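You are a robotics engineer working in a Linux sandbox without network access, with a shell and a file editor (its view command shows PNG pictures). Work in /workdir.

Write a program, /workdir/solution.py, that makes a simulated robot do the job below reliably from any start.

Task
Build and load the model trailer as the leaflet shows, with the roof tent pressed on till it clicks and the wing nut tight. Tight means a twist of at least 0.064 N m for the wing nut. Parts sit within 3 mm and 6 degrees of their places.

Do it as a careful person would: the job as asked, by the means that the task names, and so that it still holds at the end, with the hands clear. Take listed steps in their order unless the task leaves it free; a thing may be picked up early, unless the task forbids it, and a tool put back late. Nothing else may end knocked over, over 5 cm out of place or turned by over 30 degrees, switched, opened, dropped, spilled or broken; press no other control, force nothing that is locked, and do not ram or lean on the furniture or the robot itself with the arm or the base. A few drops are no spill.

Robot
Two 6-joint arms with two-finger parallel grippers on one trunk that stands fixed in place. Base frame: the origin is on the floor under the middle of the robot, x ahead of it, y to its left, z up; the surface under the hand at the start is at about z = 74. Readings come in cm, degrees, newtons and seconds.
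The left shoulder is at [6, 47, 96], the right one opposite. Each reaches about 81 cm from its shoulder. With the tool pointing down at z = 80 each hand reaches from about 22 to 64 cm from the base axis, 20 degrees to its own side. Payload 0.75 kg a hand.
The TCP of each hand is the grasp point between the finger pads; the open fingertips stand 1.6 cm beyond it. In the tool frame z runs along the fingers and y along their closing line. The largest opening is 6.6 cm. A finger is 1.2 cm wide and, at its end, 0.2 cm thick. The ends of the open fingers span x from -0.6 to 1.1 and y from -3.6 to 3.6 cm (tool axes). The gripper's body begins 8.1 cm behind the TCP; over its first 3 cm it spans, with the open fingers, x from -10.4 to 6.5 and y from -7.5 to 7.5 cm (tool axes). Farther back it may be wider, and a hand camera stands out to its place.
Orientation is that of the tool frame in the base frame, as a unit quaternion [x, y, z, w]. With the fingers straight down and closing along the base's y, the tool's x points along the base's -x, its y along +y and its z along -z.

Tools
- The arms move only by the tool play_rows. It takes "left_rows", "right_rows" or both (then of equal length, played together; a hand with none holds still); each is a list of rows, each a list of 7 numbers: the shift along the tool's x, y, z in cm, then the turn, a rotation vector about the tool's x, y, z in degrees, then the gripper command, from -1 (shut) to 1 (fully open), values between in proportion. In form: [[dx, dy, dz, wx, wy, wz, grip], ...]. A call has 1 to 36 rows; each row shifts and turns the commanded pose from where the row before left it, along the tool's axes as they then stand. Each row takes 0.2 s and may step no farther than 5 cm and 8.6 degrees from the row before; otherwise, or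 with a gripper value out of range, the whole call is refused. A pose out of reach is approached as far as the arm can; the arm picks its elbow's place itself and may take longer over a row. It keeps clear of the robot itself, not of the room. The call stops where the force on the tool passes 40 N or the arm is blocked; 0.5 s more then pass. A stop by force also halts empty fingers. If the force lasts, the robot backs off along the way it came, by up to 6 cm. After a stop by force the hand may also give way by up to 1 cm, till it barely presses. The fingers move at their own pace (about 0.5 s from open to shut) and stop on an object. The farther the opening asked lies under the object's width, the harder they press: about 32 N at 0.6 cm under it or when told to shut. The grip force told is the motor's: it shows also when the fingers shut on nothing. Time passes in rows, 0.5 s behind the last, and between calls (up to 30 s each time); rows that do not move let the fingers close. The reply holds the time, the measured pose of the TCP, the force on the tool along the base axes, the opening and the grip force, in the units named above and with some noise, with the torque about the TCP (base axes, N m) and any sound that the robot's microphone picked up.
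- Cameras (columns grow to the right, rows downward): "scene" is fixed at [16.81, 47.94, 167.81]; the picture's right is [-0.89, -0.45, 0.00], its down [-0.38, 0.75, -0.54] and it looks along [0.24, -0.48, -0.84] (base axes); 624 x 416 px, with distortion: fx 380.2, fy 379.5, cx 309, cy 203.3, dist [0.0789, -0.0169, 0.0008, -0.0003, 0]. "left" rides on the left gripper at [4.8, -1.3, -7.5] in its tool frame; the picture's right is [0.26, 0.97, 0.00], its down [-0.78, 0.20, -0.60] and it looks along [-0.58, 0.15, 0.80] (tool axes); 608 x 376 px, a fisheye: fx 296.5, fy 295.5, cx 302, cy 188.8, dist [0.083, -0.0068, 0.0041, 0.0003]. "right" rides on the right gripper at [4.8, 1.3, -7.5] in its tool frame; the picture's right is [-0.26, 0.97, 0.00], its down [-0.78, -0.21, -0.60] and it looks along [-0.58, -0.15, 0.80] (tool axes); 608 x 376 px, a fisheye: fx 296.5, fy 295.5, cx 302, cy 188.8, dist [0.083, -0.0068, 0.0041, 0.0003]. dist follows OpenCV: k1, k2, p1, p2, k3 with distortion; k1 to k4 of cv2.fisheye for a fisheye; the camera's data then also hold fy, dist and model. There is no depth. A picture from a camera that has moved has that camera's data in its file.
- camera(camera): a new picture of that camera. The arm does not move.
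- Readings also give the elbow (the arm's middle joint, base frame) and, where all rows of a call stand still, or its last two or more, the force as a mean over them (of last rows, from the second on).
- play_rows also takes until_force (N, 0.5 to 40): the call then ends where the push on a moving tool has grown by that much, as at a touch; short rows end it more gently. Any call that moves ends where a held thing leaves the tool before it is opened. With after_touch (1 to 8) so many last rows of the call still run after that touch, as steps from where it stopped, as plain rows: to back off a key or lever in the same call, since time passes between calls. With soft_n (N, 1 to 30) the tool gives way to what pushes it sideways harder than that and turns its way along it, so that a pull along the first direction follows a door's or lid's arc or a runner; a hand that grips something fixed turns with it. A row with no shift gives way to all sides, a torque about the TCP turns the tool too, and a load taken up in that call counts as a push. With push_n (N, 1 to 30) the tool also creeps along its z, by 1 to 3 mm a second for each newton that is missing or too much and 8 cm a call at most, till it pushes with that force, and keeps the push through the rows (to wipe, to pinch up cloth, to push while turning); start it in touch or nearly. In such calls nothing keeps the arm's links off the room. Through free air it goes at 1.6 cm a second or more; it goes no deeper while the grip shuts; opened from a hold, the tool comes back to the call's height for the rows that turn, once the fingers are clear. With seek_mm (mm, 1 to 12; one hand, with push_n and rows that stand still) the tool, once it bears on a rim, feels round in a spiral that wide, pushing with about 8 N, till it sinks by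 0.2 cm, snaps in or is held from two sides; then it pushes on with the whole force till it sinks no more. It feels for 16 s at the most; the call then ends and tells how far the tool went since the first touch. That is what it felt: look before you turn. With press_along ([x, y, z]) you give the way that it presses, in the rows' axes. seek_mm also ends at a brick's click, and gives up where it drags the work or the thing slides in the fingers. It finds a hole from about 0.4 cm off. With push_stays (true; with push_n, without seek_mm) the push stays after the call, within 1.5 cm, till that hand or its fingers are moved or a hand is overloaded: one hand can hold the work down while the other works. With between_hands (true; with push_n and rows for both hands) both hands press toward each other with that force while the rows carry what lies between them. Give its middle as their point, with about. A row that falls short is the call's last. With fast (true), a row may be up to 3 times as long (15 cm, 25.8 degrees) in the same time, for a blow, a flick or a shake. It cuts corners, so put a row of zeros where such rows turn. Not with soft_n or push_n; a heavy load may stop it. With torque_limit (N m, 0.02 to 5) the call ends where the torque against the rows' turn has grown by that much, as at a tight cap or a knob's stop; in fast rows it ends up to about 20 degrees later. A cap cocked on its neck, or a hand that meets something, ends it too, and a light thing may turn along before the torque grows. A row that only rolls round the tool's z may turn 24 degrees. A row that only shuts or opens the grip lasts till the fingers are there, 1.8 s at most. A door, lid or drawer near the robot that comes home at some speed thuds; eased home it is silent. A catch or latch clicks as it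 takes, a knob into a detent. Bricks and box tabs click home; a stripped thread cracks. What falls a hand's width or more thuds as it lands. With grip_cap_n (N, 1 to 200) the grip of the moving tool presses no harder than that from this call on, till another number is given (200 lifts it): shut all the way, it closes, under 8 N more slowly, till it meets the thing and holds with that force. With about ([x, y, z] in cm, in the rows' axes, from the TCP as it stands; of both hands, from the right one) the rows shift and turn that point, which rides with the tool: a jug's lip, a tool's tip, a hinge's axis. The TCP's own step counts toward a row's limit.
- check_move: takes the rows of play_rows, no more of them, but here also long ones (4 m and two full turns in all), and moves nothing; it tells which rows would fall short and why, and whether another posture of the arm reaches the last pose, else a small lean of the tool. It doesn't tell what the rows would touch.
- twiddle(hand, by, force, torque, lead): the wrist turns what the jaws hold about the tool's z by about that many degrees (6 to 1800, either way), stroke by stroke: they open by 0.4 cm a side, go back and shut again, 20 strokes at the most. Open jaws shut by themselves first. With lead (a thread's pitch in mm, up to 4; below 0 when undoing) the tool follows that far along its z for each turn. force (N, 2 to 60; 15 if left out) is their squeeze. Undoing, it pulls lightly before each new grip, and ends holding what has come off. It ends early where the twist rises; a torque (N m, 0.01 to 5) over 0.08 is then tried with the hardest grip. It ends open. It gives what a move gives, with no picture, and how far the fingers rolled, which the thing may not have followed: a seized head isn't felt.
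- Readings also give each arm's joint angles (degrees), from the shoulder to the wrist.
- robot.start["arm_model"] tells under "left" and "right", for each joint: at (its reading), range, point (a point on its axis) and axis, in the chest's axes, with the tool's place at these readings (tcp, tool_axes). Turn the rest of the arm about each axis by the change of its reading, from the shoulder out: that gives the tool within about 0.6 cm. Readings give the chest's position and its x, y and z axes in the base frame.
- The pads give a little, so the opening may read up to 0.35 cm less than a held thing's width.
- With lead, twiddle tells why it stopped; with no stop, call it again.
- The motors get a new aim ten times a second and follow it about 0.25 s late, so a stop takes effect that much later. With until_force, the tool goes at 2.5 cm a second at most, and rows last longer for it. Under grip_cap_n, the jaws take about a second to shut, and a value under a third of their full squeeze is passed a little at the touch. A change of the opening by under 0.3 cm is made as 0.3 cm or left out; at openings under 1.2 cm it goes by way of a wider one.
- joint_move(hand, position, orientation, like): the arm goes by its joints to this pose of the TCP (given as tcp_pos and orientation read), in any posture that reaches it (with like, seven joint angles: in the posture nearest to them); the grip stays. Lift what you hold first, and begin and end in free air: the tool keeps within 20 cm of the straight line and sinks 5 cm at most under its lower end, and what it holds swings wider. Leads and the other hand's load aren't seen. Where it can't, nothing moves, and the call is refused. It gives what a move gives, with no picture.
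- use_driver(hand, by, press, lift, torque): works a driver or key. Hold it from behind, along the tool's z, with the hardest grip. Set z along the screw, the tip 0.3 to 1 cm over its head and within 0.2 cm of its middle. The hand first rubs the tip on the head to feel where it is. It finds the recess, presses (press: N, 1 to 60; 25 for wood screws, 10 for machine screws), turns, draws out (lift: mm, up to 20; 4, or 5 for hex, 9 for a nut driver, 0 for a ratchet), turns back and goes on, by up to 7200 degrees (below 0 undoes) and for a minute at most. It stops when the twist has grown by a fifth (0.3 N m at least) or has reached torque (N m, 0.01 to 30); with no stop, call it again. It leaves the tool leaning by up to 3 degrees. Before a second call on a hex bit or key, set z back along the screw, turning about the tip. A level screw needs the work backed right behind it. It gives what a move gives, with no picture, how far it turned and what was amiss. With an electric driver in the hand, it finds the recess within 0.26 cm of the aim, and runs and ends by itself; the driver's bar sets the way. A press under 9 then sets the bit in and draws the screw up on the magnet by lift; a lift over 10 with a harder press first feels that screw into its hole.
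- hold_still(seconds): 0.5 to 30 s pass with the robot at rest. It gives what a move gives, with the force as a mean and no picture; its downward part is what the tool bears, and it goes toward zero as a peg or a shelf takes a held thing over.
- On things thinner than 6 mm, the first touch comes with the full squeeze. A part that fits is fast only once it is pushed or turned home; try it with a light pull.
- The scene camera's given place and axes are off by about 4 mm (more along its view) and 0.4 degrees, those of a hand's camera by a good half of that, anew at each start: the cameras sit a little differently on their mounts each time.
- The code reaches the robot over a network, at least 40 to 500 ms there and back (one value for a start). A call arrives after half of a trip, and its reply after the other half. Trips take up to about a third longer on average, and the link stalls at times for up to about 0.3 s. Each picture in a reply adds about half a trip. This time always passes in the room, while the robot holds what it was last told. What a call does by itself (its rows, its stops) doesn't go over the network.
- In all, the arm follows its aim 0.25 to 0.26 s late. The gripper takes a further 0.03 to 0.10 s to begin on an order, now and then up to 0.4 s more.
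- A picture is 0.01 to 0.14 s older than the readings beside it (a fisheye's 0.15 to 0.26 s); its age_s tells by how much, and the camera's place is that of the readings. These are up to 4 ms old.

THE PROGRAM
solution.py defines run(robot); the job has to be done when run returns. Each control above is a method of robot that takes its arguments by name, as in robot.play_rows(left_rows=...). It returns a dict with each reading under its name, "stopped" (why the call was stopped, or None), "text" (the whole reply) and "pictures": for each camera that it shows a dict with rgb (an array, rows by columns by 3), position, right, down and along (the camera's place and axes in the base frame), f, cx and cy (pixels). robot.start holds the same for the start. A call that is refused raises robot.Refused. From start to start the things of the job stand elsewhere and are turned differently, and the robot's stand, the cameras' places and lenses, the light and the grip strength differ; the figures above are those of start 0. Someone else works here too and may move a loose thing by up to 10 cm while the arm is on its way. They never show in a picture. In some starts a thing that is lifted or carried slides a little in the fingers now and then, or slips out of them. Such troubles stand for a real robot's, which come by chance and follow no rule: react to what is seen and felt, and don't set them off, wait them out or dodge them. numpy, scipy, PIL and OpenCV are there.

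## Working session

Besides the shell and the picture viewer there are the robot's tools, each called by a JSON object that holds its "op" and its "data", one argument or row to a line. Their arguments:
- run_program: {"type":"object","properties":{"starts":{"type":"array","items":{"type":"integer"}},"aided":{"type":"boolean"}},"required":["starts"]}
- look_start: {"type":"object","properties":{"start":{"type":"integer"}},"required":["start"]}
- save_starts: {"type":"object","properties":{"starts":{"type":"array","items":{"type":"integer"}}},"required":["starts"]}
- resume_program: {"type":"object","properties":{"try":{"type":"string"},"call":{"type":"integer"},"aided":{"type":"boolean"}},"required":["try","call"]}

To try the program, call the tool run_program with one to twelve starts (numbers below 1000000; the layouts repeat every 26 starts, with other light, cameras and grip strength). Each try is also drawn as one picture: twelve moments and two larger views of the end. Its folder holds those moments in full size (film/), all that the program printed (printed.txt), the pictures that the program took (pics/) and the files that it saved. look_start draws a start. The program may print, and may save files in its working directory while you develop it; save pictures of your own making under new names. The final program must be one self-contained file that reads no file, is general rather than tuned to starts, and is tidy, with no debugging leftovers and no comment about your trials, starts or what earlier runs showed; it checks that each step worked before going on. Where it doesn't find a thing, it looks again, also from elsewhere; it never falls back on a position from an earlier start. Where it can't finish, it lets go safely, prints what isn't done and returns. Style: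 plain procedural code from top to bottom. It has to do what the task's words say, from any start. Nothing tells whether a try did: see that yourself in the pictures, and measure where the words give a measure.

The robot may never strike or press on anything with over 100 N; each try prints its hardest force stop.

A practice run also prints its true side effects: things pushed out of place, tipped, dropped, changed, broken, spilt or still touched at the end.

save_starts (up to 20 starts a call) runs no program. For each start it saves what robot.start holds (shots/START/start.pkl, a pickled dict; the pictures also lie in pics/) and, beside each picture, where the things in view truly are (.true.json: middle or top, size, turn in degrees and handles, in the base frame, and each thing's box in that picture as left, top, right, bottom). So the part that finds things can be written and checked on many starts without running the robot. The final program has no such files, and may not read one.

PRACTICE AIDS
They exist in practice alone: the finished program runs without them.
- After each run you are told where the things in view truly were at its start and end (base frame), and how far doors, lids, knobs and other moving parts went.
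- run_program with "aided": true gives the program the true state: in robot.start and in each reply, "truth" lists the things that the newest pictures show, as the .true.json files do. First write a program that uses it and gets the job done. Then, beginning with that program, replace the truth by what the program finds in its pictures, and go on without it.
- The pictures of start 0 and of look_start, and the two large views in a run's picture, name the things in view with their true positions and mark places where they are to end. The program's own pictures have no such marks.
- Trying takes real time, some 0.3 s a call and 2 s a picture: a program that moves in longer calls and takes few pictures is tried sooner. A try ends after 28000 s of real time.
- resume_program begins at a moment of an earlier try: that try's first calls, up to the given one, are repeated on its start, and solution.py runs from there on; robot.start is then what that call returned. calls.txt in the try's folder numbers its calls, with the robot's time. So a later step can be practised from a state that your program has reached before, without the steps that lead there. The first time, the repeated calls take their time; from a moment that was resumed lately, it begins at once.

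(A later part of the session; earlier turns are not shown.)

```bash
cd /workdir; cat src/70_hands.py
```

```text
# ---------------------------------------------------------------------------------------------
# Handling: looking closely, taking a part, and putting it down.
# ---------------------------------------------------------------------------------------------
SEEN, FULL_REACH = 0.5, 60.2
LOOKOUTS = [(-10, 32, 0), (12, 32, 0), (-8, 8, 0), (-8, -14, 0), (-6, -38, 0), (12, -20, 0)]  # in the board's frame
BODY_HEIGHTS = {"tank": 3.45, "cooler": 3.45, "chest": 2.9, "can": 3.9, "tent": 2.38}


def named(job, kind):
    return [thing for thing in job["things"] if thing["kind"] == kind]


def held_pose(job, hand):
    return tool_pose(job, hand) @ job["arms"][hand]["hold"]


def look(job, hand):
    """A new view from a hand; what it holds is taken to be where it was in the fingers."""
    arm = job["arms"][hand]
    if arm["load"]:
        arm["load"]["pose"] = held_pose(job, hand)
    return take_view(job, hand)


def in_holder(job, part):
    if part["name"] not in HOLDERS or part["pose"] is None:
        return False
    return np.dot(gap(job["board"]["pose"] @ flat(*HOLDERS[part["name"]]), part["pose"]), (1, 0.1)) < 1.2


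def sight_stock(job, view, part):
    """A part's pose in its holder, as the board and all that the holders hold show it; None if they aren't seen."""
    board, stock = job["board"], [thing for thing in job["things"] if in_holder(job, thing)]
    whole = joined([(board["shape"], np.eye(4)), *((thing["shape"], flat(*HOLDERS[thing["name"]])) for thing in stock)])
    fit = fit_pose(view, whole, board["pose"], wrist_doubt(view, board["pose"], 0.15, 0.35), blockers(job, board, *stock))
    trace("   stock", fit["match"], fit["count"], to_twist(inverse(part["pose"]) @ fit["pose"] @ flat(*HOLDERS[part["name"]])))
    return fit["pose"] @ flat(*HOLDERS[part["name"]]) if fit["match"] > SEEN and fit["count"] > 60 else None


def sight(job, view, part, shift, angle):
    """Refits a resting part near where it is believed to be. Gives how well the picture shows it there, or 0."""
    stocked = sight_stock(job, view, part) if in_holder(job, part) else None
    doubt = doubt_about(part, part["pose"], shift, angle) + wrist_doubt(view, part["pose"], 0.06, 0.15)
    if stocked is not None:
        part["pose"], doubt = stocked, doubt_about(part, stocked, 0.03, 0.3)
    fit = fit_pose(view, part["shape"], part["pose"], doubt, blockers(job, part))
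    for spin in range(0, 180, 30) if part["kind"] == "nut" and fit["match"] < 0.65 else ():
        guess = part["pose"] @ turn(2, spin)
        spun = fit_pose(view, part["shape"], guess, doubt + doubt_about(part, guess, 0, 8), blockers(job, part))
        fit = spun if spun["match"] > max(0.6, fit["match"] + 0.05) else fit
    trace("   sight", part["name"], fit["match"], fit["count"], to_twist(inverse(part["pose"]) @ fit["pose"]))
    shown(view, part["shape"], fit, "sight " + part["name"])
    if fit["match"] < (SEEN if stocked is None and part["kind"] != "nut" else FOUND) or fit["count"] < 15:
        return 0
    part["pose"] = fit["pose"]
    return fit["match"]


def sight_ends(job, view, part):
    """A box that isn't upright looks much the same with top and bottom swapped: takes the way that suits the picture."""
    poses = (part["pose"], part["pose"] @ frame((0, 0, BODY_HEIGHTS[part["kind"]])) @ UPSIDE_DOWN)
    fits = [fit_pose(view, part["shape"], pose, doubt_about(part, pose, 0.15, 2), blockers(job, part)) for pose in poses]
    kept, swapped = (3 * fit["count"] - fit["edges"] for fit in fits)
    trace("   ends", kept, swapped, fits[1]["match"])
    if fits[1]["match"] > 0.65 and swapped > 1.05 * kept:
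        trace("   SWAPPED", part["name"])
        part["pose"] = fits[1]["pose"]


def sight_load(job, view):
    """Refits a held part, which may have slid in the fingers. False if the picture doesn't show it."""
    arm = job["arms"][view["by"]]
    part, pose, pads = arm["load"], view["tool"] @ arm["hold"], view["tool"] @ frame(FINGERTIP)
    best = None
    for slide in (0.15, 0.5, 1.1):
        doubt = spinless(part, seen_from(pose, pads, spread(slide, 0.06, slide, 1.2 + 3 * slide, 16 * slide, 1.2)))
        if slide < 1 or best["match"] < 0.62:
            fit = fit_pose(view, part["shape"], pose, doubt, blockers(job, part))
            best = fit if best is None or fit["match"] > best["match"] + 0.06 else best
    trace("   load", part["name"], best["match"], best["count"], to_twist(inverse(pads) @ best["pose"] @ inverse(pose) @ pads))
    shown(view, part["shape"], best, "load " + part["name"])
    if best["match"] < FOUND or best["count"] < 10:
        return False
    part["pose"], part["doubt"], arm["hold"] = best["pose"], best["doubt"], inverse(view["tool"]) @ best["pose"]
    return True


def level_trailer(job):
    pose = job["trailer"]["pose"]
    return flat(*pose[:2, 3], job["board"]["pose"][2, 3] + DECK_HEIGHT, yaw_of(pose))


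def sight_trailer(job, view, carrier, shift):
    """Refits the trailer with all that is on it, then by the carrier alone: the things that take the next part."""
    load, pose, whole = on_trailer(job), level_trailer(job), loaded_trailer(job)
    doubt = wrist_doubt(view, pose, 0.15, 0.35) + spread(shift, shift, 0.05, 0.1, 0.1, 4 * shift)
    fit = fit_pose(view, whole, pose, doubt, blockers(job, *load))
    trace("   trailer", fit["match"], fit["count"], to_twist(inverse(job["trailer"]["pose"]) @ fit["pose"]))
    shown(view, whole, fit, "trailer")
    if fit["match"] < FOUND or fit["count"] < 40:
        return False
    move_trailer(job, fit["pose"])
    if len(load) > 1:
        members = named(job, carrier)
        part = joined([(thing["shape"], thing["seat"]) for thing in members])
        doubt = 4 * fit["doubt"] + spread(0.05, 0.05, 0.03, 0.1, 0.1, 0.2)
        fine = refine_pose(view, part, fit["pose"], fit["pose"], doubt, blockers(job, *members))
        trace("    carrier", fine["match"], fine["count"], to_twist(inverse(fit["pose"]) @ fine["pose"]))
        if fine["match"] > SEEN:
            move_trailer(job, fine["pose"])
    return True


def nearer_hand(point):
    return min(HANDS, key=lambda hand: np.linalg.norm(point - SHOULDERS[hand]))


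def views_round(job, hand, point, distance):
    """Views down onto a point from several sides."""
    arm = job["arms"][hand]
    outward = np.degrees(np.arctan2(*(point - SHOULDERS[hand])[1::-1]))
    arm["opening"] = 0 if arm["load"] else WIDE_OPEN
    for yaw in outward + np.array([-110, -20, 110]):
        pose = look_pose(job, hand, point, distance, yaw, 25, yaw + 180)
        if pose is not None and travel(job, hand, pose):
            yield look(job, hand)


def search_trailer(job, hand):
    """Looks for the trailer round where it was last. False if it isn't found."""
    for view in views_round(job, hand, job["trailer"]["pose"][:3, 3], 30):
        fit = find_large(view, loaded_trailer(job), level_trailer(job), 5, 30, blockers(job, *on_trailer(job)))
        if fit:
            trace("REFOUND TRAILER", to_twist(inverse(job["trailer"]["pose"]) @ fit["pose"]))
            move_trailer(job, fit["pose"])
            return True
    return False


def search(job, part):
    """Looks for a part round where it was last, then all over the table. False if it isn't found."""
    board, views, found = job["board"]["pose"], [], [(FOUND, None)]
    last, part["pose"] = [] if part["pose"] is None else [carry(part["pose"], part["skin"].mean(0))], None
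    for point in last + list(carry(board, LOOKOUTS)):
        point[2] = board[2, 3]
        views = views[-3:] + list(views_round(job, nearer_hand(point), point, 28))
        found += [locate(job, part, views, likely_spots(job, part, views))] if views else []
        if last and point is last[0] and found[-1][0] < SURELY_FOUND:
            found.append(comb(job, part, views, point))
        score, pose = max(found, key=lambda entry: entry[0])
        for guess in [] if pose is None else lengthwise(part, pose):
            near = best_views(job, part, carry(guess, part["skin"].mean(0)), views, 3)
            found.append(agree(job, part, guess, doubt_about(part, guess, 0.35, 4), near))
        score, pose = max(found, key=lambda entry: entry[0])
        trace("SEARCH", part["name"], point, score, pose is not None and to_twist(pose))
        if score > (SEEN if part["kind"] == "nut" else 0.58):
            break
    part["pose"] = pose
    return pose is not None


def backed_clear(job, space, pose, distance):
    """The pose, backed off at least so far, and farther till the wide open hand is well clear."""
    fingers = finger_points(job, WIDE_OPEN, WIDE_OPEN / 2)
    while distance < 16 and clearance(job, space, backed(pose, distance), fingers) < 3:
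        distance += 1
    return backed(pose, distance)


def reachable(hand, pose):
    return within_reach(hand, pose) if strain(hand, pose) == np.inf else pose


def roomy_opening(job, space, pose, width, least):
    """An opening for a thing of this width that leaves the most room both inside and outside the fingers."""
    for spare, level in ((2.0, 3), (1.4, 3), (1.2, 2), (0.9, 2), (0.7, 1)):
        opening = min(WIDE_OPEN, width + spare)
        if spare > least and clearance(job, space, pose, finger_points(job, opening)) >= level:
            return opening
    return min(WIDE_OPEN, width + least)


def withdraw(job, hand, distance=7):
    """Draws the open fingers back from a thing, then opens them wide."""
    pose = tool_pose(job, hand)
    glide(job, hand, backed(pose, 2.5), 0.8)
    glide(job, hand, reachable(hand, backed_clear(job, height_map(job), pose, distance)))
    set_opening(job, hand, WIDE_OPEN)


def close_on(job, hand, pose, width):
    """Goes in to a pose and shuts the fingers. False unless they then hold something of this width."""
    arm = job["arms"][hand]
    glide(job, hand, backed(pose, 0.6), 0.7)
    if gap(tool_pose(job, hand), backed(pose, 0.6))[0] < 0.7 and settle(job, hand, pose, 0.13):
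        trace("   in", to_twist(inverse(pose) @ tool_pose(job, hand)))
        opening = arm["opening"]
        if gap(tool_pose(job, hand), pose)[0] < 0.45 and set_opening(job, hand, 0) and -0.4 < arm["width"] - width < 0.25:
            trace("   shut", arm["width"], width, job["reply"][hand + "_grip_force"])
            return True
        trace("   GRASP FAILED", arm["width"], width, to_twist(inverse(pose) @ tool_pose(job, hand)))
        set_opening(job, hand, opening)
    trace("   NO GRASP", to_twist(inverse(pose) @ tool_pose(job, hand)))
    withdraw(job, hand)
    return False


def grip(job, part, move):
    """From a hand's length away, looks at a part and grips it. False if that didn't work, None if it isn't there."""
    hand, grasp, planned = move["hand"], move["grasp"], part["pose"]
    arm, space, view = job["arms"][hand], height_map(job, [part["name"]]), look(job, hand)
    if not sight(job, view, part, 0.35, 4):
        return None
    if part["kind"] in BODY_HEIGHTS and tilt_of(part["pose"]) > 45 and not job["arms"][other_hand(hand)]["load"]:
        sight_ends(job, view, part)
    if np.dot(gap(planned, part["pose"]), (1, 0.1)) > 1.6:
        trace("   ELSEWHERE", part["name"])
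        return False
    pose = part["pose"] @ grasp
    set_opening(job, hand, roomy_opening(job, space, pose, move["width"], PLAY_TO_TAKE - 0.1))
    inside = carry(inverse(grasp), part["skin"])
    inside = inside[(np.abs(inside[:, 0] - FINGERTIP[0]) < 1.5) & (np.abs(inside[:, 1]) < move["width"] / 2 + 0.3)]
    glide(job, hand, backed(pose, FINGERTIP[2] - inside[:, 2].min() + 0.9), 1.5)
    part["failed"].append((hand, grasp))
    if not sight(job, look(job, hand), part, 0.08, 1):
        trace("   UNSEEN CLOSE", part["name"])
        withdraw(job, hand)
        return False if sight(job, look(job, hand), part, 0.35, 4) else None
    if not close_on(job, hand, part["pose"] @ grasp, move["width"]):
        return False
    slid = to_twist(inverse(tool_pose(job, hand)) @ part["pose"] @ grasp) * (1, 0, 1, 0, 1, 0)
    arm.update(load=part, hold=from_twist(slid) @ inverse(grasp), held=arm["width"], source=part["pose"])
    part["failed"] = []
    return True


def take(job, part, move):
    """Goes to a resting part and grips it. False if that didn't work; the part's pose is then what is known."""
    hand = move["hand"]
    job["arms"][hand]["opening"] = WIDE_OPEN
    travel(job, hand, reachable(hand, backed_clear(job, height_map(job), part["pose"] @ move["grasp"], 7)))
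    taken = grip(job, part, move)
    if taken is None:
        search(job, part)
    return taken


def holding(job, hand):
    """Whether the hand still has its part. If not, the hand is opened."""
    arm = job["arms"][hand]
    if arm["load"] and ("left the tool" in (job["reply"]["stopped"] or "") or arm["width"] < arm["held"] - 0.3):
        trace("   LOST", arm["load"]["name"], arm["width"], arm["held"], tool_pose(job, hand)[:3, 3])
        arm["load"]["pose"], arm["load"] = held_pose(job, hand), None
        set_opening(job, hand, min(WIDE_OPEN, arm["held"] + PLAY_TO_TAKE))
    return arm["load"] is not None


def carrying_pose(job, hand, pose, height=0.0):
    """The tool's pose that brings the held part to a pose, or so high over it."""
    return within_reach(hand, raised(pose, height) @ inverse(job["arms"][hand]["hold"]), FULL_REACH)


def carry_to(job, hand, pose, height):
    """Draws the held part from under any overhang, lifts it and takes it over a pose. False if it is lost on the way."""
    shift = way_out(job, job["arms"][hand]["load"])
    if shift is not None:
        trace("  OUT", shift)
        glide(job, hand, raised(tool_pose(job, hand), 0.5), 0.5, free=False)
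        glide(job, hand, frame(1.2 * shift) @ tool_pose(job, hand), 0.7, free=False)
    glide(job, hand, reachable(hand, raised(tool_pose(job, hand), 1.8)), 0.6, free=False)
    for _ in range(3):
        if not holding(job, hand) or travel(job, hand, carrying_pose(job, hand, pose, height)):
            break
    return holding(job, hand)


def let_go(job, hand, spare):
    arm = job["arms"][hand]
    part, pose = arm["load"], tool_pose(job, hand)
    opening = roomy_opening(job, height_map(job, [part["name"]]), pose, arm["width"], spare)
    part["pose"], arm["load"] = held_pose(job, hand), None
    set_opening(job, hand, min(opening, arm["width"] + 1.4))
    withdraw(job, hand)


def set_down(job, hand, pose):
    """Puts the held part down on the board or table. False if it is lost on the way."""
    part = job["arms"][hand]["load"]
    if not carry_to(job, hand, pose, 2.0):
        return False
    sight_load(job, look(job, hand))
    glide(job, hand, carrying_pose(job, hand, pose, 0.7), 0.7)
    glide(job, hand, carrying_pose(job, hand, pose, -0.15), 0.3, free=False)
    if not holding(job, hand):
        return False
    trace("   down", to_twist(inverse(pose) @ held_pose(job, hand)))
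    let_go(job, hand, PLAY_TO_TAKE)
    part["pose"] = pose
    return True


def spare_place(job, hand):
    """Where the held part can be put away: in its holder, or on the handiest free spot."""
    arm, part = job["arms"][hand], job["arms"][hand]["load"]
    poses = relay_poses(job, {**part, "pose": frame(part["pose"][:3, 3])}, height_map(job, [part["name"]]))
    if part["name"] in HOLDERS or not poses:
        return job["board"]["pose"] @ flat(*HOLDERS.get(part["name"], (0, 0, 0)))
    return min(poses, key=lambda pose: strain(hand, pose @ inverse(arm["hold"])))


def hand_over(job, move):
    """Passes the held part to the other hand in free air. False unless that hand then has it."""
    giver, onward = move["hand"], move["then"]
    taker, part = onward["hand"], job["arms"][giver]["load"]
    if not carry_to(job, giver, move["goal"], 0):
        return False
    sight_load(job, look(job, giver))
    job["arms"][taker].update(parked=False, opening=WIDE_OPEN)
    ends = np.array([tool_pose(job, taker), backed(part["pose"] @ onward["grasp"], HANDOVER_RUN)])
    follow(job, taker, swing_path(taker, *arm_joints(taker, ends)))
    for _ in range(3):
        glide(job, taker, backed(part["pose"] @ onward["grasp"], 7))
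        if not holding(job, giver) or grip(job, part, onward):
            break
    leaving = giver if job["arms"][taker]["load"] else taker
    if leaving == giver:
        let_go(job, giver, PLAY_TO_TAKE)
        job["arms"][taker]["source"] = spare_place(job, taker)
    glide(job, leaving, backed(part["pose"] @ (move if leaving == giver else onward)["grasp"], HANDOVER_RUN))
    park(job, leaving)
    trace("  HANDED", leaving == giver)
    return holding(job, taker)


def dragging_pose(job, part, shift):
    """The hand and the pose in which its shut fingertips can best press on a part's top all along a shift, or None."""
    space, tops, fingers = height_map(job, [part["name"]]), height_map(job)[0], finger_points(job, 0)[::2]
    cells = np.argwhere(cv2.erode((tops > space[0] + 0.3).astype(np.uint8), np.ones((7, 7), np.uint8)))
    spots = np.c_[MAP_CORNER + CELL * cells, tops[tuple(cells.T)] - CELL][::1 + len(cells) // 40]
    turns = np.array([pointing(yaw, lean, toward) for yaw in range(0, 360, 30)
                      for lean, toward in [(0, 0), *product((20, 40, 52), range(0, 360, 45))]])
    points = carry(part["pose"], part["skin"])
    ahead, aside, _ = carry(turn(2, -np.degrees(np.arctan2(shift[1], shift[0]))), spots - points.mean(0)).T
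    unsteady = 0.5 * np.abs(aside) + 0.3 * max(0, np.ptp(points[:, 2]) - 2) * ahead
    poses = np.array([frame(spot) @ turns @ frame(-FINGERTIP) for spot in spots]).reshape(-1, 4, 4)
    costs = np.array([strain(hand, np.stack([poses, frame(shift) @ poses])).sum(0) for hand in HANDS])
    costs += 4 * (1 + poses[:, 2, 2]) + np.repeat(unsteady, len(turns))
    for k, index in zip(*np.unravel_index(np.argsort(costs, axis=None)[:np.isfinite(costs).sum()], costs.shape)):
        way = (poses[index], backed(poses[index], 4), frame(shift / 2) @ poses[index], frame(shift) @ poses[index])
        if all(clearance(job, space, raised(pose, 0.3), fingers) > 1 for pose in way):
            return HANDS[k], poses[index]
    return None, None


def drag_free(job, part):
    """Drags a part that no hand can grip into the open, pressing on its top. False if there is no way to."""
    for shift in better_spots(job, part)[:24:3]:
        hand, pose = dragging_pose(job, part, shift)
        trace("DRAG", part["name"], shift, hand)
        if hand:
            break
    else:
        return False
    touch, arm = inverse(part["pose"]) @ pose, job["arms"][hand]
    arm["opening"] = WIDE_OPEN
    travel(job, hand, reachable(hand, backed_clear(job, height_map(job), pose, 7)))
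    if sight(job, look(job, hand), part, 0.35, 4) and gap(part["pose"] @ touch, pose)[0] < 1:
        set_opening(job, hand, 0)
        glide(job, hand, backed(part["pose"] @ touch, 0.8), 1.0)
        glide(job, hand, part["pose"] @ touch, 0.3, free=False)
        aims = [frame(shift * share) @ arm["aim"] for share in np.r_[0, 0, 0, 0, np.linspace(0, 1.15, 20)]]
        play(job, hand, aims, push_n=4, press_along=[float(value) for value in -tool_pose(job, hand)[2, :3]])
        arm["aim"], part["pose"] = arm_pose(hand, arm["read"]), frame(shift) @ part["pose"]
        withdraw(job, hand)
    return bool(sight(job, look(job, hand), part, 0.7, 10)) or search(job, part)
```

```bash
cd /workdir; cat src/40_arms.py; cat src/60_plan.py
```

```text
# ---------------------------------------------------------------------------------------------
# The arms. Joint angles are true ones unless they are called "read": true = read + offsets.
# ---------------------------------------------------------------------------------------------
HANDS = ("left", "right")
SHOULDERS = {"left": np.array([6, 47, 96]), "right": np.array([6, -47, 96])}
UPPER_ARM, FOREARM, HAND_LENGTH, ELBOW_BEND = 30.585, 30.0, 19.97, 11.23
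JOINT_LIMITS = np.array([(-110, -60, ELBOW_BEND + 14, -110, 12, -168), (110, 67, 160, 110, 120, 168)])
FRICTION_LAG = np.array([0.09, 0.7, 0.27, 0.1, 0.17, 0.1])
LEAST_STEP = np.array([0.04, 0.12, 0.1, 0.1, 0.1, 0.15])
MOST_BIAS = np.array([0.6, 1.5, 1.8, 1.5, 1.2, 1.2])
WIDE_OPEN = 6.6


def other_hand(hand):
    return HANDS[hand == "left"]


def elbow_pose(hand, q):
    return frame(SHOULDERS[hand]) @ turn(2, q[0]) @ turn(1, q[1] + ELBOW_BEND) @ frame((0, 0, UPPER_ARM))


def arm_pose(hand, q):
    """The tool's frame at these joint angles."""
    wrist = elbow_pose(hand, q) @ turn(1, q[2] - ELBOW_BEND) @ frame((0, 0, FOREARM))
    return wrist @ turn(2, q[3]) @ turn(1, q[4]) @ turn(2, q[5]) @ frame((0, 0, HAND_LENGTH))


def arm_joints(hand, poses):
    """Joint angles for one tool frame or many. Out of reach, the elbow comes out straight."""
    wrist = poses[..., :3, 3] - HAND_LENGTH * poses[..., :3, 2] - SHOULDERS[hand]
    waist = np.arctan2(wrist[..., 1], wrist[..., 0])
    bend = np.arccos(np.clip(((wrist**2).sum(-1) - UPPER_ARM**2 - FOREARM**2) / (2 * UPPER_ARM * FOREARM), -1, 1))
    upper = np.arctan2(np.hypot(wrist[..., 0], wrist[..., 1]), wrist[..., 2])
    upper -= np.arctan2(FOREARM * np.sin(bend), UPPER_ARM + FOREARM * np.cos(bend))
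    c, s, down, out = np.cos(waist), np.sin(waist), np.cos(upper + bend), np.sin(upper + bend)
    forearm = np.stack([c * down, s * down, -out, -s, c, 0 * c, c * out, s * out, down], -1)
    m = forearm.reshape(*np.shape(c), 3, 3) @ poses[..., :3, :3]
    joints = [waist, upper, bend, np.arctan2(m[..., 1, 2], m[..., 0, 2]),
              np.arccos(np.clip(m[..., 2, 2], -1, 1)), np.arctan2(m[..., 2, 1], -m[..., 2, 0])]
    return np.degrees(np.stack(joints, -1)) + (0, -ELBOW_BEND, ELBOW_BEND, 0, 0, 0)


def strain(hand, poses):
    """How hard tool frames are for an arm: 0 well inside its ranges, infinite beyond them."""
    joints = arm_joints(hand, poses)
    room = np.minimum(joints - JOINT_LIMITS[0], JOINT_LIMITS[1] - joints) / (10, 10, 30, 40, 20, 20)
    return np.where(room.min(-1) > 0.1, (np.clip(1 - room, 0, 1) ** 2).sum(-1), np.inf)


def read_joints(reply, hand):
    """The joint readings, sharpened by the finer reading of the TCP."""
    mirror = -1 if hand == "left" else 1
    joints = np.delete(reply[hand + "_joint angles"], 2) * (mirror, 1, 1, mirror, 1, mirror)
    here = arm_pose(hand, joints)[:3, 3]
    rates = np.array([arm_pose(hand, joints + step)[:3, 3] - here for step in 0.01 * np.eye(6)]) / 0.01
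    return joints + rates @ np.linalg.solve(rates.T @ rates + 0.02 * np.eye(3), reply[hand + "_tcp_pos"] - here)


def new_arm(reply, hand):
    """sense is the way that each joint last ran; bias is where it rests from its target, friction aside."""
    read = read_joints(reply, hand)
    return {"read": read, "aim": arm_pose(hand, read), "offsets": np.zeros(6), "sense": np.ones(6),
            "bias": np.array([0, 0.4, 0, 0, 0, 0]), "opening": WIDE_OPEN, "width": reply[hand + "_gripper_width"],
            "load": None, "parked": False, "posts": []}


def tool_pose(job, hand):
    arm = job["arms"][hand]
    return arm_pose(hand, arm["read"] + arm["offsets"])


def note_reply(job, reply):
    job["reply"] = reply
    job["snaps"] += "snap" in reply["text"] or "click" in reply["text"]
    for hand, arm in job["arms"].items():
        arm["read"], arm["width"] = read_joints(reply, hand), reply[hand + "_gripper_width"]
        if reply["stopped"]:
            arm["aim"] = arm_pose(hand, arm["read"])
    return not reply["stopped"]


def play(job, hand, aims, **options):
    """Plays rows through these commanded frames. False if a call was stopped."""
    arm, rows, last = job["arms"][hand], [], job["arms"][hand]["aim"]
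    command = float(np.clip(2 * arm["opening"] / WIDE_OPEN - 1, -1, 1))
    for aim in aims:
        distance, angle = gap(last, aim)
        for left in range(int(max(distance / 4.9, angle / 8.5)) + 1, 0, -1):
            step = to_twist(inverse(last) @ aim) / left
            last = last @ from_twist(step)
            rows.append(([*map(float, step), command], last))
    for first in range(0, len(rows), 36):
        batch = rows[first:first + 36]
        arm["aim"] = batch[-1][1]
        reply = job["robot"].play_rows(**{hand + "_rows": [row for row, _ in batch]}, **options)
        if not note_reply(job, reply):
            return False
        if "out of reach" in reply["text"]:
            arm["aim"] = arm_pose(hand, arm["read"])
            return False
    return True


def bearing_on(job, hand, force=6):
    """Whether the hand presses down on something, by more than its joints' friction would show."""
    return job["reply"][hand + "_wrist_force"][2] > force


def follow(job, hand, path, free=True, **options):
    """Moves through a list of joint angles. Each target leads its joint by as much as friction holds
    that joint back. A move through free air measures the joints' bias anew; what is more than a joint
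    can have is put down to the robot's aim lying elsewhere than reckoned."""
    arm = job["arms"][hand]
    at, target, moved, targets = arm["read"], arm_joints(hand, arm["aim"]), np.zeros(6, bool), []
    for joints in path:
        step = joints - arm["offsets"] - at
        going = (np.abs(step) > LEAST_STEP) | (moved & (step * arm["sense"] > 0))
        turned = going & (step * arm["sense"] < 0)
        arm["sense"] = np.where(turned, -arm["sense"], arm["sense"])
        lead = arm["sense"] * FRICTION_LAG - arm["bias"]
        if turned.any() and not targets:
            targets.append(np.where(turned, at + lead, target))
        at, moved = np.where(going, at + step, at), moved | going
        target = np.where(going, at + lead, target)
        targets.append(target)
    done = play(job, hand, [arm_pose(hand, joints) for joints in targets + targets[-1:]], **options)
    if done and free and not bearing_on(job, hand):
        bias = arm["bias"] + moved * 0.65 * np.clip(arm["read"] - at, -1.5, 1.5)
        arm["bias"] = np.clip(bias, -MOST_BIAS, MOST_BIAS)
        arm["aim"] = arm_pose(hand, target + bias - arm["bias"])
    return done


def line_path(hand, start, goal, step=2.0):
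    """Joint angles along the straight way between two tool frames."""
    distance, angle = gap(start, goal)
    count = int(max(distance / step, angle / (2 * step))) + 1
    return list(arm_joints(hand, np.array([blend(start, goal, (k + 1) / count) for k in range(count)])))


def swing_path(hand, start, goal):
    """Joint angles that change evenly between two sets of them, gently at both ends."""
    marks = [arm_pose(hand, start + (goal - start) * share) for share in np.linspace(0, 1, 7)]
    distance, angle = 6 * np.max([gap(a, b) for a, b in zip(marks, marks[1:])], axis=0)
    count = int(max(distance / 4.2, angle / 8)) + 1
    shares = np.r_[0.35, 1:count, count - 0.35, count] / count if count > 1 else (0.5, 1)
    return [start + (goal - start) * share for share in shares]


def glide(job, hand, pose, step=2.0, **options):
    return follow(job, hand, line_path(hand, tool_pose(job, hand), pose, step), **options)


def settle(job, hand, pose, tolerance=0.08, tries=3):
    """Brings the tool to rest at a pose in free air."""
    for _ in range(tries):
        distance, angle = gap(tool_pose(job, hand), pose)
        if distance < tolerance and angle < 7 * tolerance:
            break
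        if not glide(job, hand, pose, 1.0):
            return False
        if bearing_on(job, hand):
            break
    return True


def relax(job, hand):
    """Aims where the tool is, so that it doesn't spring away when the fingers open."""
    arm = job["arms"][hand]
    play(job, hand, [arm_pose(hand, arm["read"] - arm["bias"])] * 2)


def set_opening(job, hand, opening, **options):
    job["arms"][hand]["opening"] = opening
    return play(job, hand, [job["arms"][hand]["aim"]] * 2, **options)


# ---------------------------------------------------------------------------------------------
# Planning: which hand takes a part how, and where it sets it down on the way if it has to.
# ---------------------------------------------------------------------------------------------
FINGERTIP = np.array([0.4, 0, 1.66])
HAND_CORNERS = np.array([(-0.1, 0, 1.66), (0.92, 0, 1.66), (6.9, 0, -6.3), (-10.8, 0, -9.1)])
ACROSS_X, ACROSS_Y, ACROSS_Z = [turn(2, 90)], [np.eye(4)], [turn(0, 90)]
ALL_ROUND, ASKEW = [turn(2, angle) for angle in range(0, 180, 15)], [turn(0, s * 13) for s in SIDES]
MAKESHIFT = 4.0  # the cost of a grip that only serves to take a part to a better spot or to the other hand
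FLAT_GRIPS = ((0.15, MAKESHIFT), (0.0, MAKESHIFT + 1))  # the depths and costs of grips on a thin part that lies flat
GRIPS = {  # closing lines, the width there, points to hold, how far the fingertips go past them, and a cost
    "trailer": [(ACROSS_Y, 1.36, [(-8.2, 3.3, -2.05)], 0.7, 0)],
    "tank": [(ACROSS_Y, 4.2, [(0, 0, 1.85)], 0.3, 0), (ACROSS_X, 5.6, [(0, 0, 1.85)], 0.3, 0.4),
             (ACROSS_Y, 4.2, [(s * 1.7, 0, 2.3) for s in SIDES], 0.3, 1.5),
             (ACROSS_X, 5.6, [(0, s * 1.0, 2.3) for s in SIDES], 0.3, 1.9),
             (ALL_ROUND, 1.36, [(0, 0, 3.7)], 0.15, MAKESHIFT)],
    "cooler": [(ACROSS_Y, 4.1, [(0, 0, 1.9)], 0.3, 0), (ACROSS_X, 5.5, [(0, 0, 1.9)], 0.3, 0.4),
               (ACROSS_Y, 4.1, [(s * 1.7, 0, 2.3) for s in SIDES], 0.3, 1.5),
               (ACROSS_X, 5.5, [(0, s * 1.0, 2.3) for s in SIDES], 0.3, 1.9)],
    "chest": [(ACROSS_Y, 3.45, [(0, 0, 1.65)], 0.25, 0), (ACROSS_X, 5.8, [(0, 0, 1.65)], 0.25, 0.6),
              (ACROSS_Y, 3.5, [(s * 1.8, 0, 1.9) for s in SIDES], 0.25, 1.5)],
    "can": [(ACROSS_Y, 1.58, [(0, 0, 2.6)], 0.2, 0), (ACROSS_X, 3.36, [(0, 0, 2.5), (0, 0, 1.2)], 0.1, 0.1),
            (ACROSS_Z, 4.47, [(0, 0, 2.23)], 0.15, 0.5)],
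    "bottle": [(ALL_ROUND, 2.16, [(0, 0, 2.2), (0, 0, 1.2)], 0.3, 0), (ACROSS_Z, 4.38, [(0, 0, 2.19)], 0.3, 0.5)],
    "mudguard": [(ACROSS_Y, 2.6, [(0, 0, 2.05)], 0.5, 0), (ACROSS_Y, 2.6, [(s * 1.8, 0, 2.05) for s in SIDES], 0.5, 1.2),
                 (ASKEW, 2.6, [(0, 0, 2.05)], 0.7, MAKESHIFT),
                 (ACROSS_Y, 2.6, [(s * 4.4, 0, 0.12) for s in SIDES], 0.5, MAKESHIFT),
                 (ACROSS_Z, 0.23, [(s * 4.5, 0, 0.12) for s in SIDES], 0.2, MAKESHIFT)],
    "side": [(ACROSS_Y, 0.56, [(x, 0, 1.7) for x in (0, -2, 2, -4, 4, -6.7, 6.7)], 0.5, 0),
             *((ACROSS_Z, 2.72, [(x, 0, 1.36) for x in (0, -3.6, 3.6, -7.5, 7.5)], *way) for way in FLAT_GRIPS)],
    "end": [*((ACROSS_Y, 0.56, [(x, 0, z) for x in (0, -1.6, 1.6, -4, 4)], 0.5, cost) for z, cost in ((1.7, 0), (2.3, 0.3))),
            *((ACROSS_Z, 2.72, [(x, 0, 1.36) for x in (-1.4, 1.4, -4.5, 4.5)], *way) for way in FLAT_GRIPS)],
    "hoop": [(ACROSS_Y, 0.86, [(x, 0, 6.9) for x in (0, -1.8, 1.8, -5.2, 5.2)], 0.7, 0),
             *((ACROSS_X, 0.86, [(s * 5.6, 0, z) for s in SIDES for z in (2.2, 4.8)], 0.15 + depth, cost)
               for depth, cost in FLAT_GRIPS),
             *((ACROSS_Z, 0.83, [(x, 0, 6.92) for x in (0, -1.8, 1.8)], 0.15 + depth, cost) for depth, cost in FLAT_GRIPS)],
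    "rack": [(ACROSS_X, 0.45, [(x, y, 0.85) for x in (-5.07, 5.07) for y in (0, -2.2, 2.2)], 0.45, 0)],
    "wheel": [(ALL_ROUND, 5.66, [(0, 0, 1.1)], 0.35, 0)],
    "tent": [(ACROSS_Y, 5.18, [(0, 0, 1.45)], 0.35, 0), (ACROSS_Y, 5.18, [(s * 2.9, 0, 1.45) for s in SIDES], 0.35, 1.5),
             (ACROSS_Z, 2.38, [(s * 3.0, t * 1.4, 1.19) for s in SIDES for t in SIDES], 0.3, MAKESHIFT)],
    "nut": [(ACROSS_X, 3.02, [(0, 0, 1.1)], 0.65, 0), (ACROSS_X, 3.02, [(0, 0, 1.3)], 0.2, 1.5),
            (ACROSS_Y, 1.26, [(0, 0, 0.6)], 0.25, 1.0)]}
LET_GO = {"mudguard": 0.5, "nut": 0.45}  # how high over its seat the hand stops lowering a part
CRAMPED = (7.0, 1.0, 0.3, 0.0)
PLAY_TO_TAKE, PLAY_TO_LEAVE, RELAY_COST, HANDOVER_COST = 0.8, 0.4, 2.0, 14.0
HANDOVER_RUN = 14  # how far the hands come and go straight at a handover
IN_THE_AIR = np.array([frame((x, y, 102), rotation) for x in (31, 38) for y in (-8, 0, 8)
                       for rotation in Rotation.random(3000, random_state=0).as_matrix()])
TABLE_EDGE, STRIP = -21.0, -19.2  # along the board's x: the table's edge, and a line on the table before the board


def strikes_body(points):
    """Whether any of these points in the tool's frame lies within the gripper's body."""
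    x, z = points[:, 0], points[:, 2]
    return np.any((-11 < x) & (x < 7) & (z < np.where(x < -2.8, -9, -6.3)))


def grasps_of(kind, points):
    """The tool's frames in the part's frame, with the widths that they hold and their costs."""
    leans, tip = np.r_[-60:61:5, 70:291:10], FINGERTIP * (0.25 if kind == "nut" else 1, 1, 1)
    entries = [(frame(point) @ line @ turn(2, flip) @ turn(1, 180 + lean) @ frame((0, 0, depth) - tip),
                width, cost + 0.1 * np.hypot(*point[:2]))
               for lines, width, holds, depth, cost in GRIPS[kind]
               for line in lines for flip in (0, 180) for point in holds for lean in leans]
    entries = [entry for entry in entries if not strikes_body(carry(inverse(entry[0]), points[::3]))]
    return dict(zip(("poses", "widths", "costs"), map(np.array, zip(*entries))))


def hold_costs(poses, part, lift=3.0):
    """For each pose of a part, each hand and each grasp: how hard it is to hold the part so and lift it."""
    grasps = part["grasps"]
    costs = np.full((len(poses), len(HANDS), len(grasps["costs"])), np.inf)
    for pose, row in zip(poses, costs):
        upward = pose[2] @ grasps["poses"]
        lean = np.degrees(np.arccos(np.clip(-upward[:, 2], -1, 1)))
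        usable = (lean < 56) & (np.abs(upward[:, 1]) < 0.45)
        usable &= (upward[:, :3] @ HAND_CORNERS.T).min(1) + upward[:, 3] > carry(pose, part["skin"])[:, 2].min() + 0.1
        tools = pose @ grasps["poses"][usable]
        for k, hand in enumerate(HANDS):
            row[k, usable] = strain(hand, np.stack([tools, raised(tools, lift)])).mean(0)
        row += (lean / 45) ** 2 + grasps["costs"] / 2
    return costs


def seat_costs(poses, part):
    """The same for poses on the trailer, where the nut has to be held by its wings from straight above."""
    grasps = part["grasps"]
    if part["kind"] != "nut":
        return np.where(grasps["costs"] < MAKESHIFT, hold_costs(poses, part), np.inf)
    axial = (grasps["poses"][:, 2, 2] < -0.999) & (grasps["widths"] == grasps["widths"].max())
    return np.where(axial, hold_costs(poses, part, 0.0), np.inf)


def likenesses(part, pose):
    """The poses in which a part looks and fits the same."""
    step = 15 if part["kind"] in (*ROUND, "nut") else 360 if part["kind"] == "rack" else 180
    return [pose @ turn(2, angle) for angle in range(0, 360, step)]


def relay_poses(job, part, space):
    """Free poses for a part, upright or lying as it does now: some where both hands reach, some near it."""
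    board, up = job["board"]["pose"], part["pose"][2, :3]
    lanes = np.r_[np.arange(-12.5, 13, 1.5), [] if part["kind"] in ROUND else STRIP]
    spots = carry(board, [(x, y, 0) for x in lanes for y in np.arange(-38.5, 39, 1.5)])
    spots[:, 2] = ground_height(job, spots)
    shared = np.max([np.linalg.norm((spots - SHOULDERS[hand])[:, :2], axis=1) for hand in HANDS], axis=0)
    near = np.linalg.norm(spots - part["pose"][:3, 3], axis=1) + 99 * (spots[:, 2] < board[2, 3])
    rests = [] if part["kind"] in ("side", "end", "hoop") else [np.eye(4)]
    if up[2] < 0.7:
        axis = np.eye(3)[np.abs(up).argmax()] * np.sign(up[np.abs(up).argmax()])
        rests.append(frame(rotation=Rotation.align_vectors([(0, 0, 1)], [axis])[0].as_matrix()))
    poses = []
    for rest in rests:
        rest = rest @ frame(-part["skin"].mean(0))
        rest = raised(rest, -carry(rest, part["skin"])[:, 2].min())
        turned = [turn(2, yaw_of(board) + yaw) @ rest for yaw in range(0, 360, 15)]
        outlines = [carry(pose, np.vstack([part["skin"][::3], *part["shape"]["solids"]])) * (1, 1, 0) for pose in turned]
        for order, count in ((shared, 4), (near, 2)):
            taken = []
            for spot in spots[np.argsort(order)]:
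                level = 2 if spot[2] == board[2, 3] else 1
                if any(np.linalg.norm(spot - other) < 4 for other in taken) or headroom(space[level], spot[None]) < -0.7:
                    continue
                free = [frame(spot) @ pose for pose, outline in zip(turned, outlines)
                        if headroom(space[level], spot + outline) > -0.7
                        and ground_height(job, spot + outline).min() == spot[2]]
                poses, taken = poses + free, taken + [spot] * bool(free)
                if len(taken) == count:
                    break
    return poses


def cramping(job, space, part, pose, index, spare):
    """What it costs for lack of room to have the open fingers round a part, at one of its grasps."""
    top = carry(pose, part["skin"])[:, 2].max()
    width, pose = part["grasps"]["widths"][index], pose @ part["grasps"]["poses"][index]
    fingers = finger_points(job, min(WIDE_OPEN, width + spare))
    if not all(clearance(job, space, raised(backed(pose, distance), 0.3), fingers[::4]) for distance in (3, 6)):
        return np.inf
    between = carry(pose, finger_points(job, 0, width / 2)[::3])
    if np.any((between[:, 2] > top + 1.5) & (heights_over(space[0], between) < 0)):
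        return np.inf
    level = clearance(job, space, pose, fingers)
    if level == 0 and clearance(job, space, raised(pose, 0.25), finger_points(job, width + spare / 2)) == 0:
        return np.inf
    return CRAMPED[level]


def move_of(part, hand, index, goal, then):
    """A hand takes the part to a goal; then is "seat", "rest" or the move of the other hand that takes it over."""
    return {"hand": hand, "grasp": part["grasps"]["poses"][index], "width": part["grasps"]["widths"][index],
            "goal": goal, "then": then}


def air_costs(move):
    """How hard it is for a hand to come to its grasp from its own side, with the part at each pose in the air."""
    tools, side = IN_THE_AIR @ move["grasp"], 1 if move["hand"] == "left" else -1
    usable, costs = (side * tools[:, 1, 2] < -0.45) & (tools[:, 2, 2] < 0.1), np.full(len(tools), np.inf, np.float32)
    costs[usable] = strain(move["hand"], np.stack([tools[usable], backed(tools[usable], HANDOVER_RUN)])).mean(0)
    return costs


def handover(job, move, takers):
    """Completes a move by the best of the takers: moves of the other hand with their costs. Gives its cost too."""
    def sweep(move, distances):
        points = np.vstack([finger_points(job, move["width"] + 1)[::3], job["gripper"]["body"][::2]])
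        return np.vstack([carry(backed(move["grasp"], distance), points) for distance in distances])

    giving, giver = air_costs(move), KDTree(sweep(move, (0, 3, 6)))
    options = [((giving + costs).min(), (giving + costs).argmin(), taker) for costs, taker in takers]
    for cost, at, taker in sorted((option for option in options if option[0] < np.inf), key=lambda option: option[0]):
        if all(giver.query(sweep(taker, [back]), distance_upper_bound=1.7)[0].min() == np.inf for back in (0, 3, 6)):
            return cost, {**move, "goal": IN_THE_AIR[at], "then": taker}
    return np.inf, None


def takers_of(job, space, part, goals):
    """For each hand, its best moves after a handover: to the seat, or else back to the other hand."""
    grasps, costs, takers = part["grasps"], 1.5 * seat_costs(goals, part), {hand: [] for hand in HANDS}
    for k, hand in enumerate(HANDS):
        for index in np.argsort(costs[:, k].min(0))[:150]:
            move = move_of(part, hand, index, goals[costs[:, k, index].argmin()], "seat")
            cost = costs[:, k, index].min() + cramping(job, space, part, move["goal"], index, PLAY_TO_LEAVE)
            takers[hand] += [(cost + air_costs(move), move)] if cost < np.inf else []
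    usual = np.flatnonzero((grasps["costs"] < MAKESHIFT) & (grasps["poses"][:, 2, 2] < -0.7))
    for hand in [hand for hand in HANDS if not takers[hand]]:
        for index in usual[::1 + len(usual) // 100]:
            cost, move = handover(job, move_of(part, hand, index, None, None), takers[other_hand(hand)])
            takers[hand] += [(cost + RELAY_COST + air_costs(move), move)] if move else []
    return takers


def plan_move(job, part, goals):
    """The first move of the cheapest way of a part to one of some poses, or None if there is no way.
    Node 0 is where the part is; then come the goals, a handover in the air, and the spots to rest it on."""
    grasps, space = part["grasps"], height_map(job, [part["name"]])
    poses = [part["pose"], *goals, np.eye(4), *relay_poses(job, part, space)]
    costs, air, first = hold_costs(poses, part), 1 + len(goals), 2 + len(goals)
    for hand, grasp in part["failed"]:
        unlike = np.linalg.norm((grasps["poses"] - grasp) * (1, 1, 1, 0.3), axis=(1, 2))
        costs[0, HANDS.index(hand)] += np.exp(-(unlike / 0.6) ** 2)
    costs[1:air], costs[air] = 1.5 * seat_costs(goals, part), HANDOVER_COST
    checked, takers, handovers = np.zeros(costs.shape[::2], bool), {}, {}
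    while True:
        values = [np.r_[np.inf, np.zeros(air), np.full(len(poses) - first, np.inf)]]
        for _ in range(2):
            onward = (costs + values[-1][:, None, None]).min(0)
            values.append(np.r_[values[0][:first], (costs[first:] + onward).min((1, 2)) + RELAY_COST])
        node, legs, unchecked = 0, [], set()
        for value in values[::-1]:
            onward = costs + value[:, None, None]
            totals = costs[node] + onward.min(0)
            ranked = [(node, onward[:, hand, grasp].argmin(), hand, grasp, totals[hand, grasp])
                      for hand, grasp in zip(*np.unravel_index(np.argsort(totals, axis=None)[:40], totals.shape))
                      if totals[hand, grasp] < np.inf]
            if not ranked:
                return None
            legs.append(ranked[0])
            if not checked[ranked[0][:2], ranked[0][3]].all():
                unchecked |= {(end, grasp) for *ends, _, grasp, _ in ranked for end in ends if not checked[end, grasp]}
            node = ranked[0][1]
            if node < first:
                break
        if not unchecked:
            _, node, hand, grasp, cost = legs[0]
            trace("  plan", cost, [int(leg[1] >= air) + int(leg[1] > air) for leg in legs], len(handovers))
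            if node == air:
                return handovers[hand, grasp]
            return move_of(part, HANDS[hand], grasp, poses[node], "seat" if node < air else "rest")
        for node, grasp in {(node, grasp) for node, grasp in unchecked if node != air}:
            spare = PLAY_TO_LEAVE if 0 < node < air else PLAY_TO_TAKE
            costs[node, :, grasp] += cramping(job, space, part, poses[node], grasp, spare)
            checked[node, grasp] = True
        for _, grasp in unchecked if all(node == air for node, _ in unchecked) else ():
            takers = takers or takers_of(job, space, part, goals)
            for k, hand in enumerate(HANDS):
                cost, handovers[k, grasp] = handover(job, move_of(part, hand, grasp, None, None), takers[other_hand(hand)])
                costs[air, k, grasp] += cost
            checked[air, grasp] = True


def free_shifts(job, part):
    """The level shifts, shortest first, that take a part near the ground to a free spot without pushing anything."""
    points = carry(raised(part["pose"], 0.5), part["skin"])
    beside = height_map(job, [part["name"]], (0, points[:, 2].max()))[0]
    touching = (heights_over(beside, points) < 0).sum()
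    for distance, bearing in product(range(1, 13), range(0, 360, 20)):
        way = np.arange(distance, 0, -0.5)[:, None] * turn(2, bearing)[:3, 0]
        touches = ((heights_over(beside, points + shift) < 0).sum() for shift in way)
        if headroom(beside, points + way[0]) > 0 and all(count <= touching for count in touches):
            yield way[0]


def way_out(job, part):
    """The shortest shift that takes a part on the ground from under an overhang, or None."""
    points, ground = carry(part["pose"], part["skin"]), job["board"]["pose"][2, 3]
    above = height_map(job, [part["name"]], (ground + 2.5, np.inf))[1]
    outline = points * (1, 1, 0) + (0, 0, ground + 1.8)
    if points[:, 2].min() > ground + 2 or headroom(above, outline) > 0:
        return None
    return next((shift for shift in free_shifts(job, part) if headroom(above, outline + shift) > 0), None)


def grip_cost(job, space, part, pose):
    """The cost of the best way to grip a part at a pose."""
    costs, best = hold_costs([pose], part)[0].min(0), np.inf
    for index in np.argsort(costs)[:60]:
        if costs[index] < best:
            best = min(best, costs[index] + cramping(job, space, part, pose, index, PLAY_TO_TAKE))
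    return best


def better_spots(job, part):
    """The shifts over the board or table after which a part is easier to grip, best first."""
    space, points = height_map(job, [part["name"]]), carry(part["pose"], part["skin"])
    now, ground, options = grip_cost(job, space, part, part["pose"]), ground_height(job, points).min(), []
    for shift in free_shifts(job, part):
        distance, there = np.linalg.norm(shift), points + 1.2 * shift
        on_table = carry(inverse(job["board"]["pose"]), there)[:, 0].min() > TABLE_EDGE
        if round(distance) % 2 == 0 and on_table and ground_height(job, there).min() >= ground:
            options.append((grip_cost(job, space, part, frame(shift) @ part["pose"]) + 0.15 * distance, shift))
    return [shift for cost, shift in sorted(options, key=lambda option: option[0]) if cost < now - 1]
```

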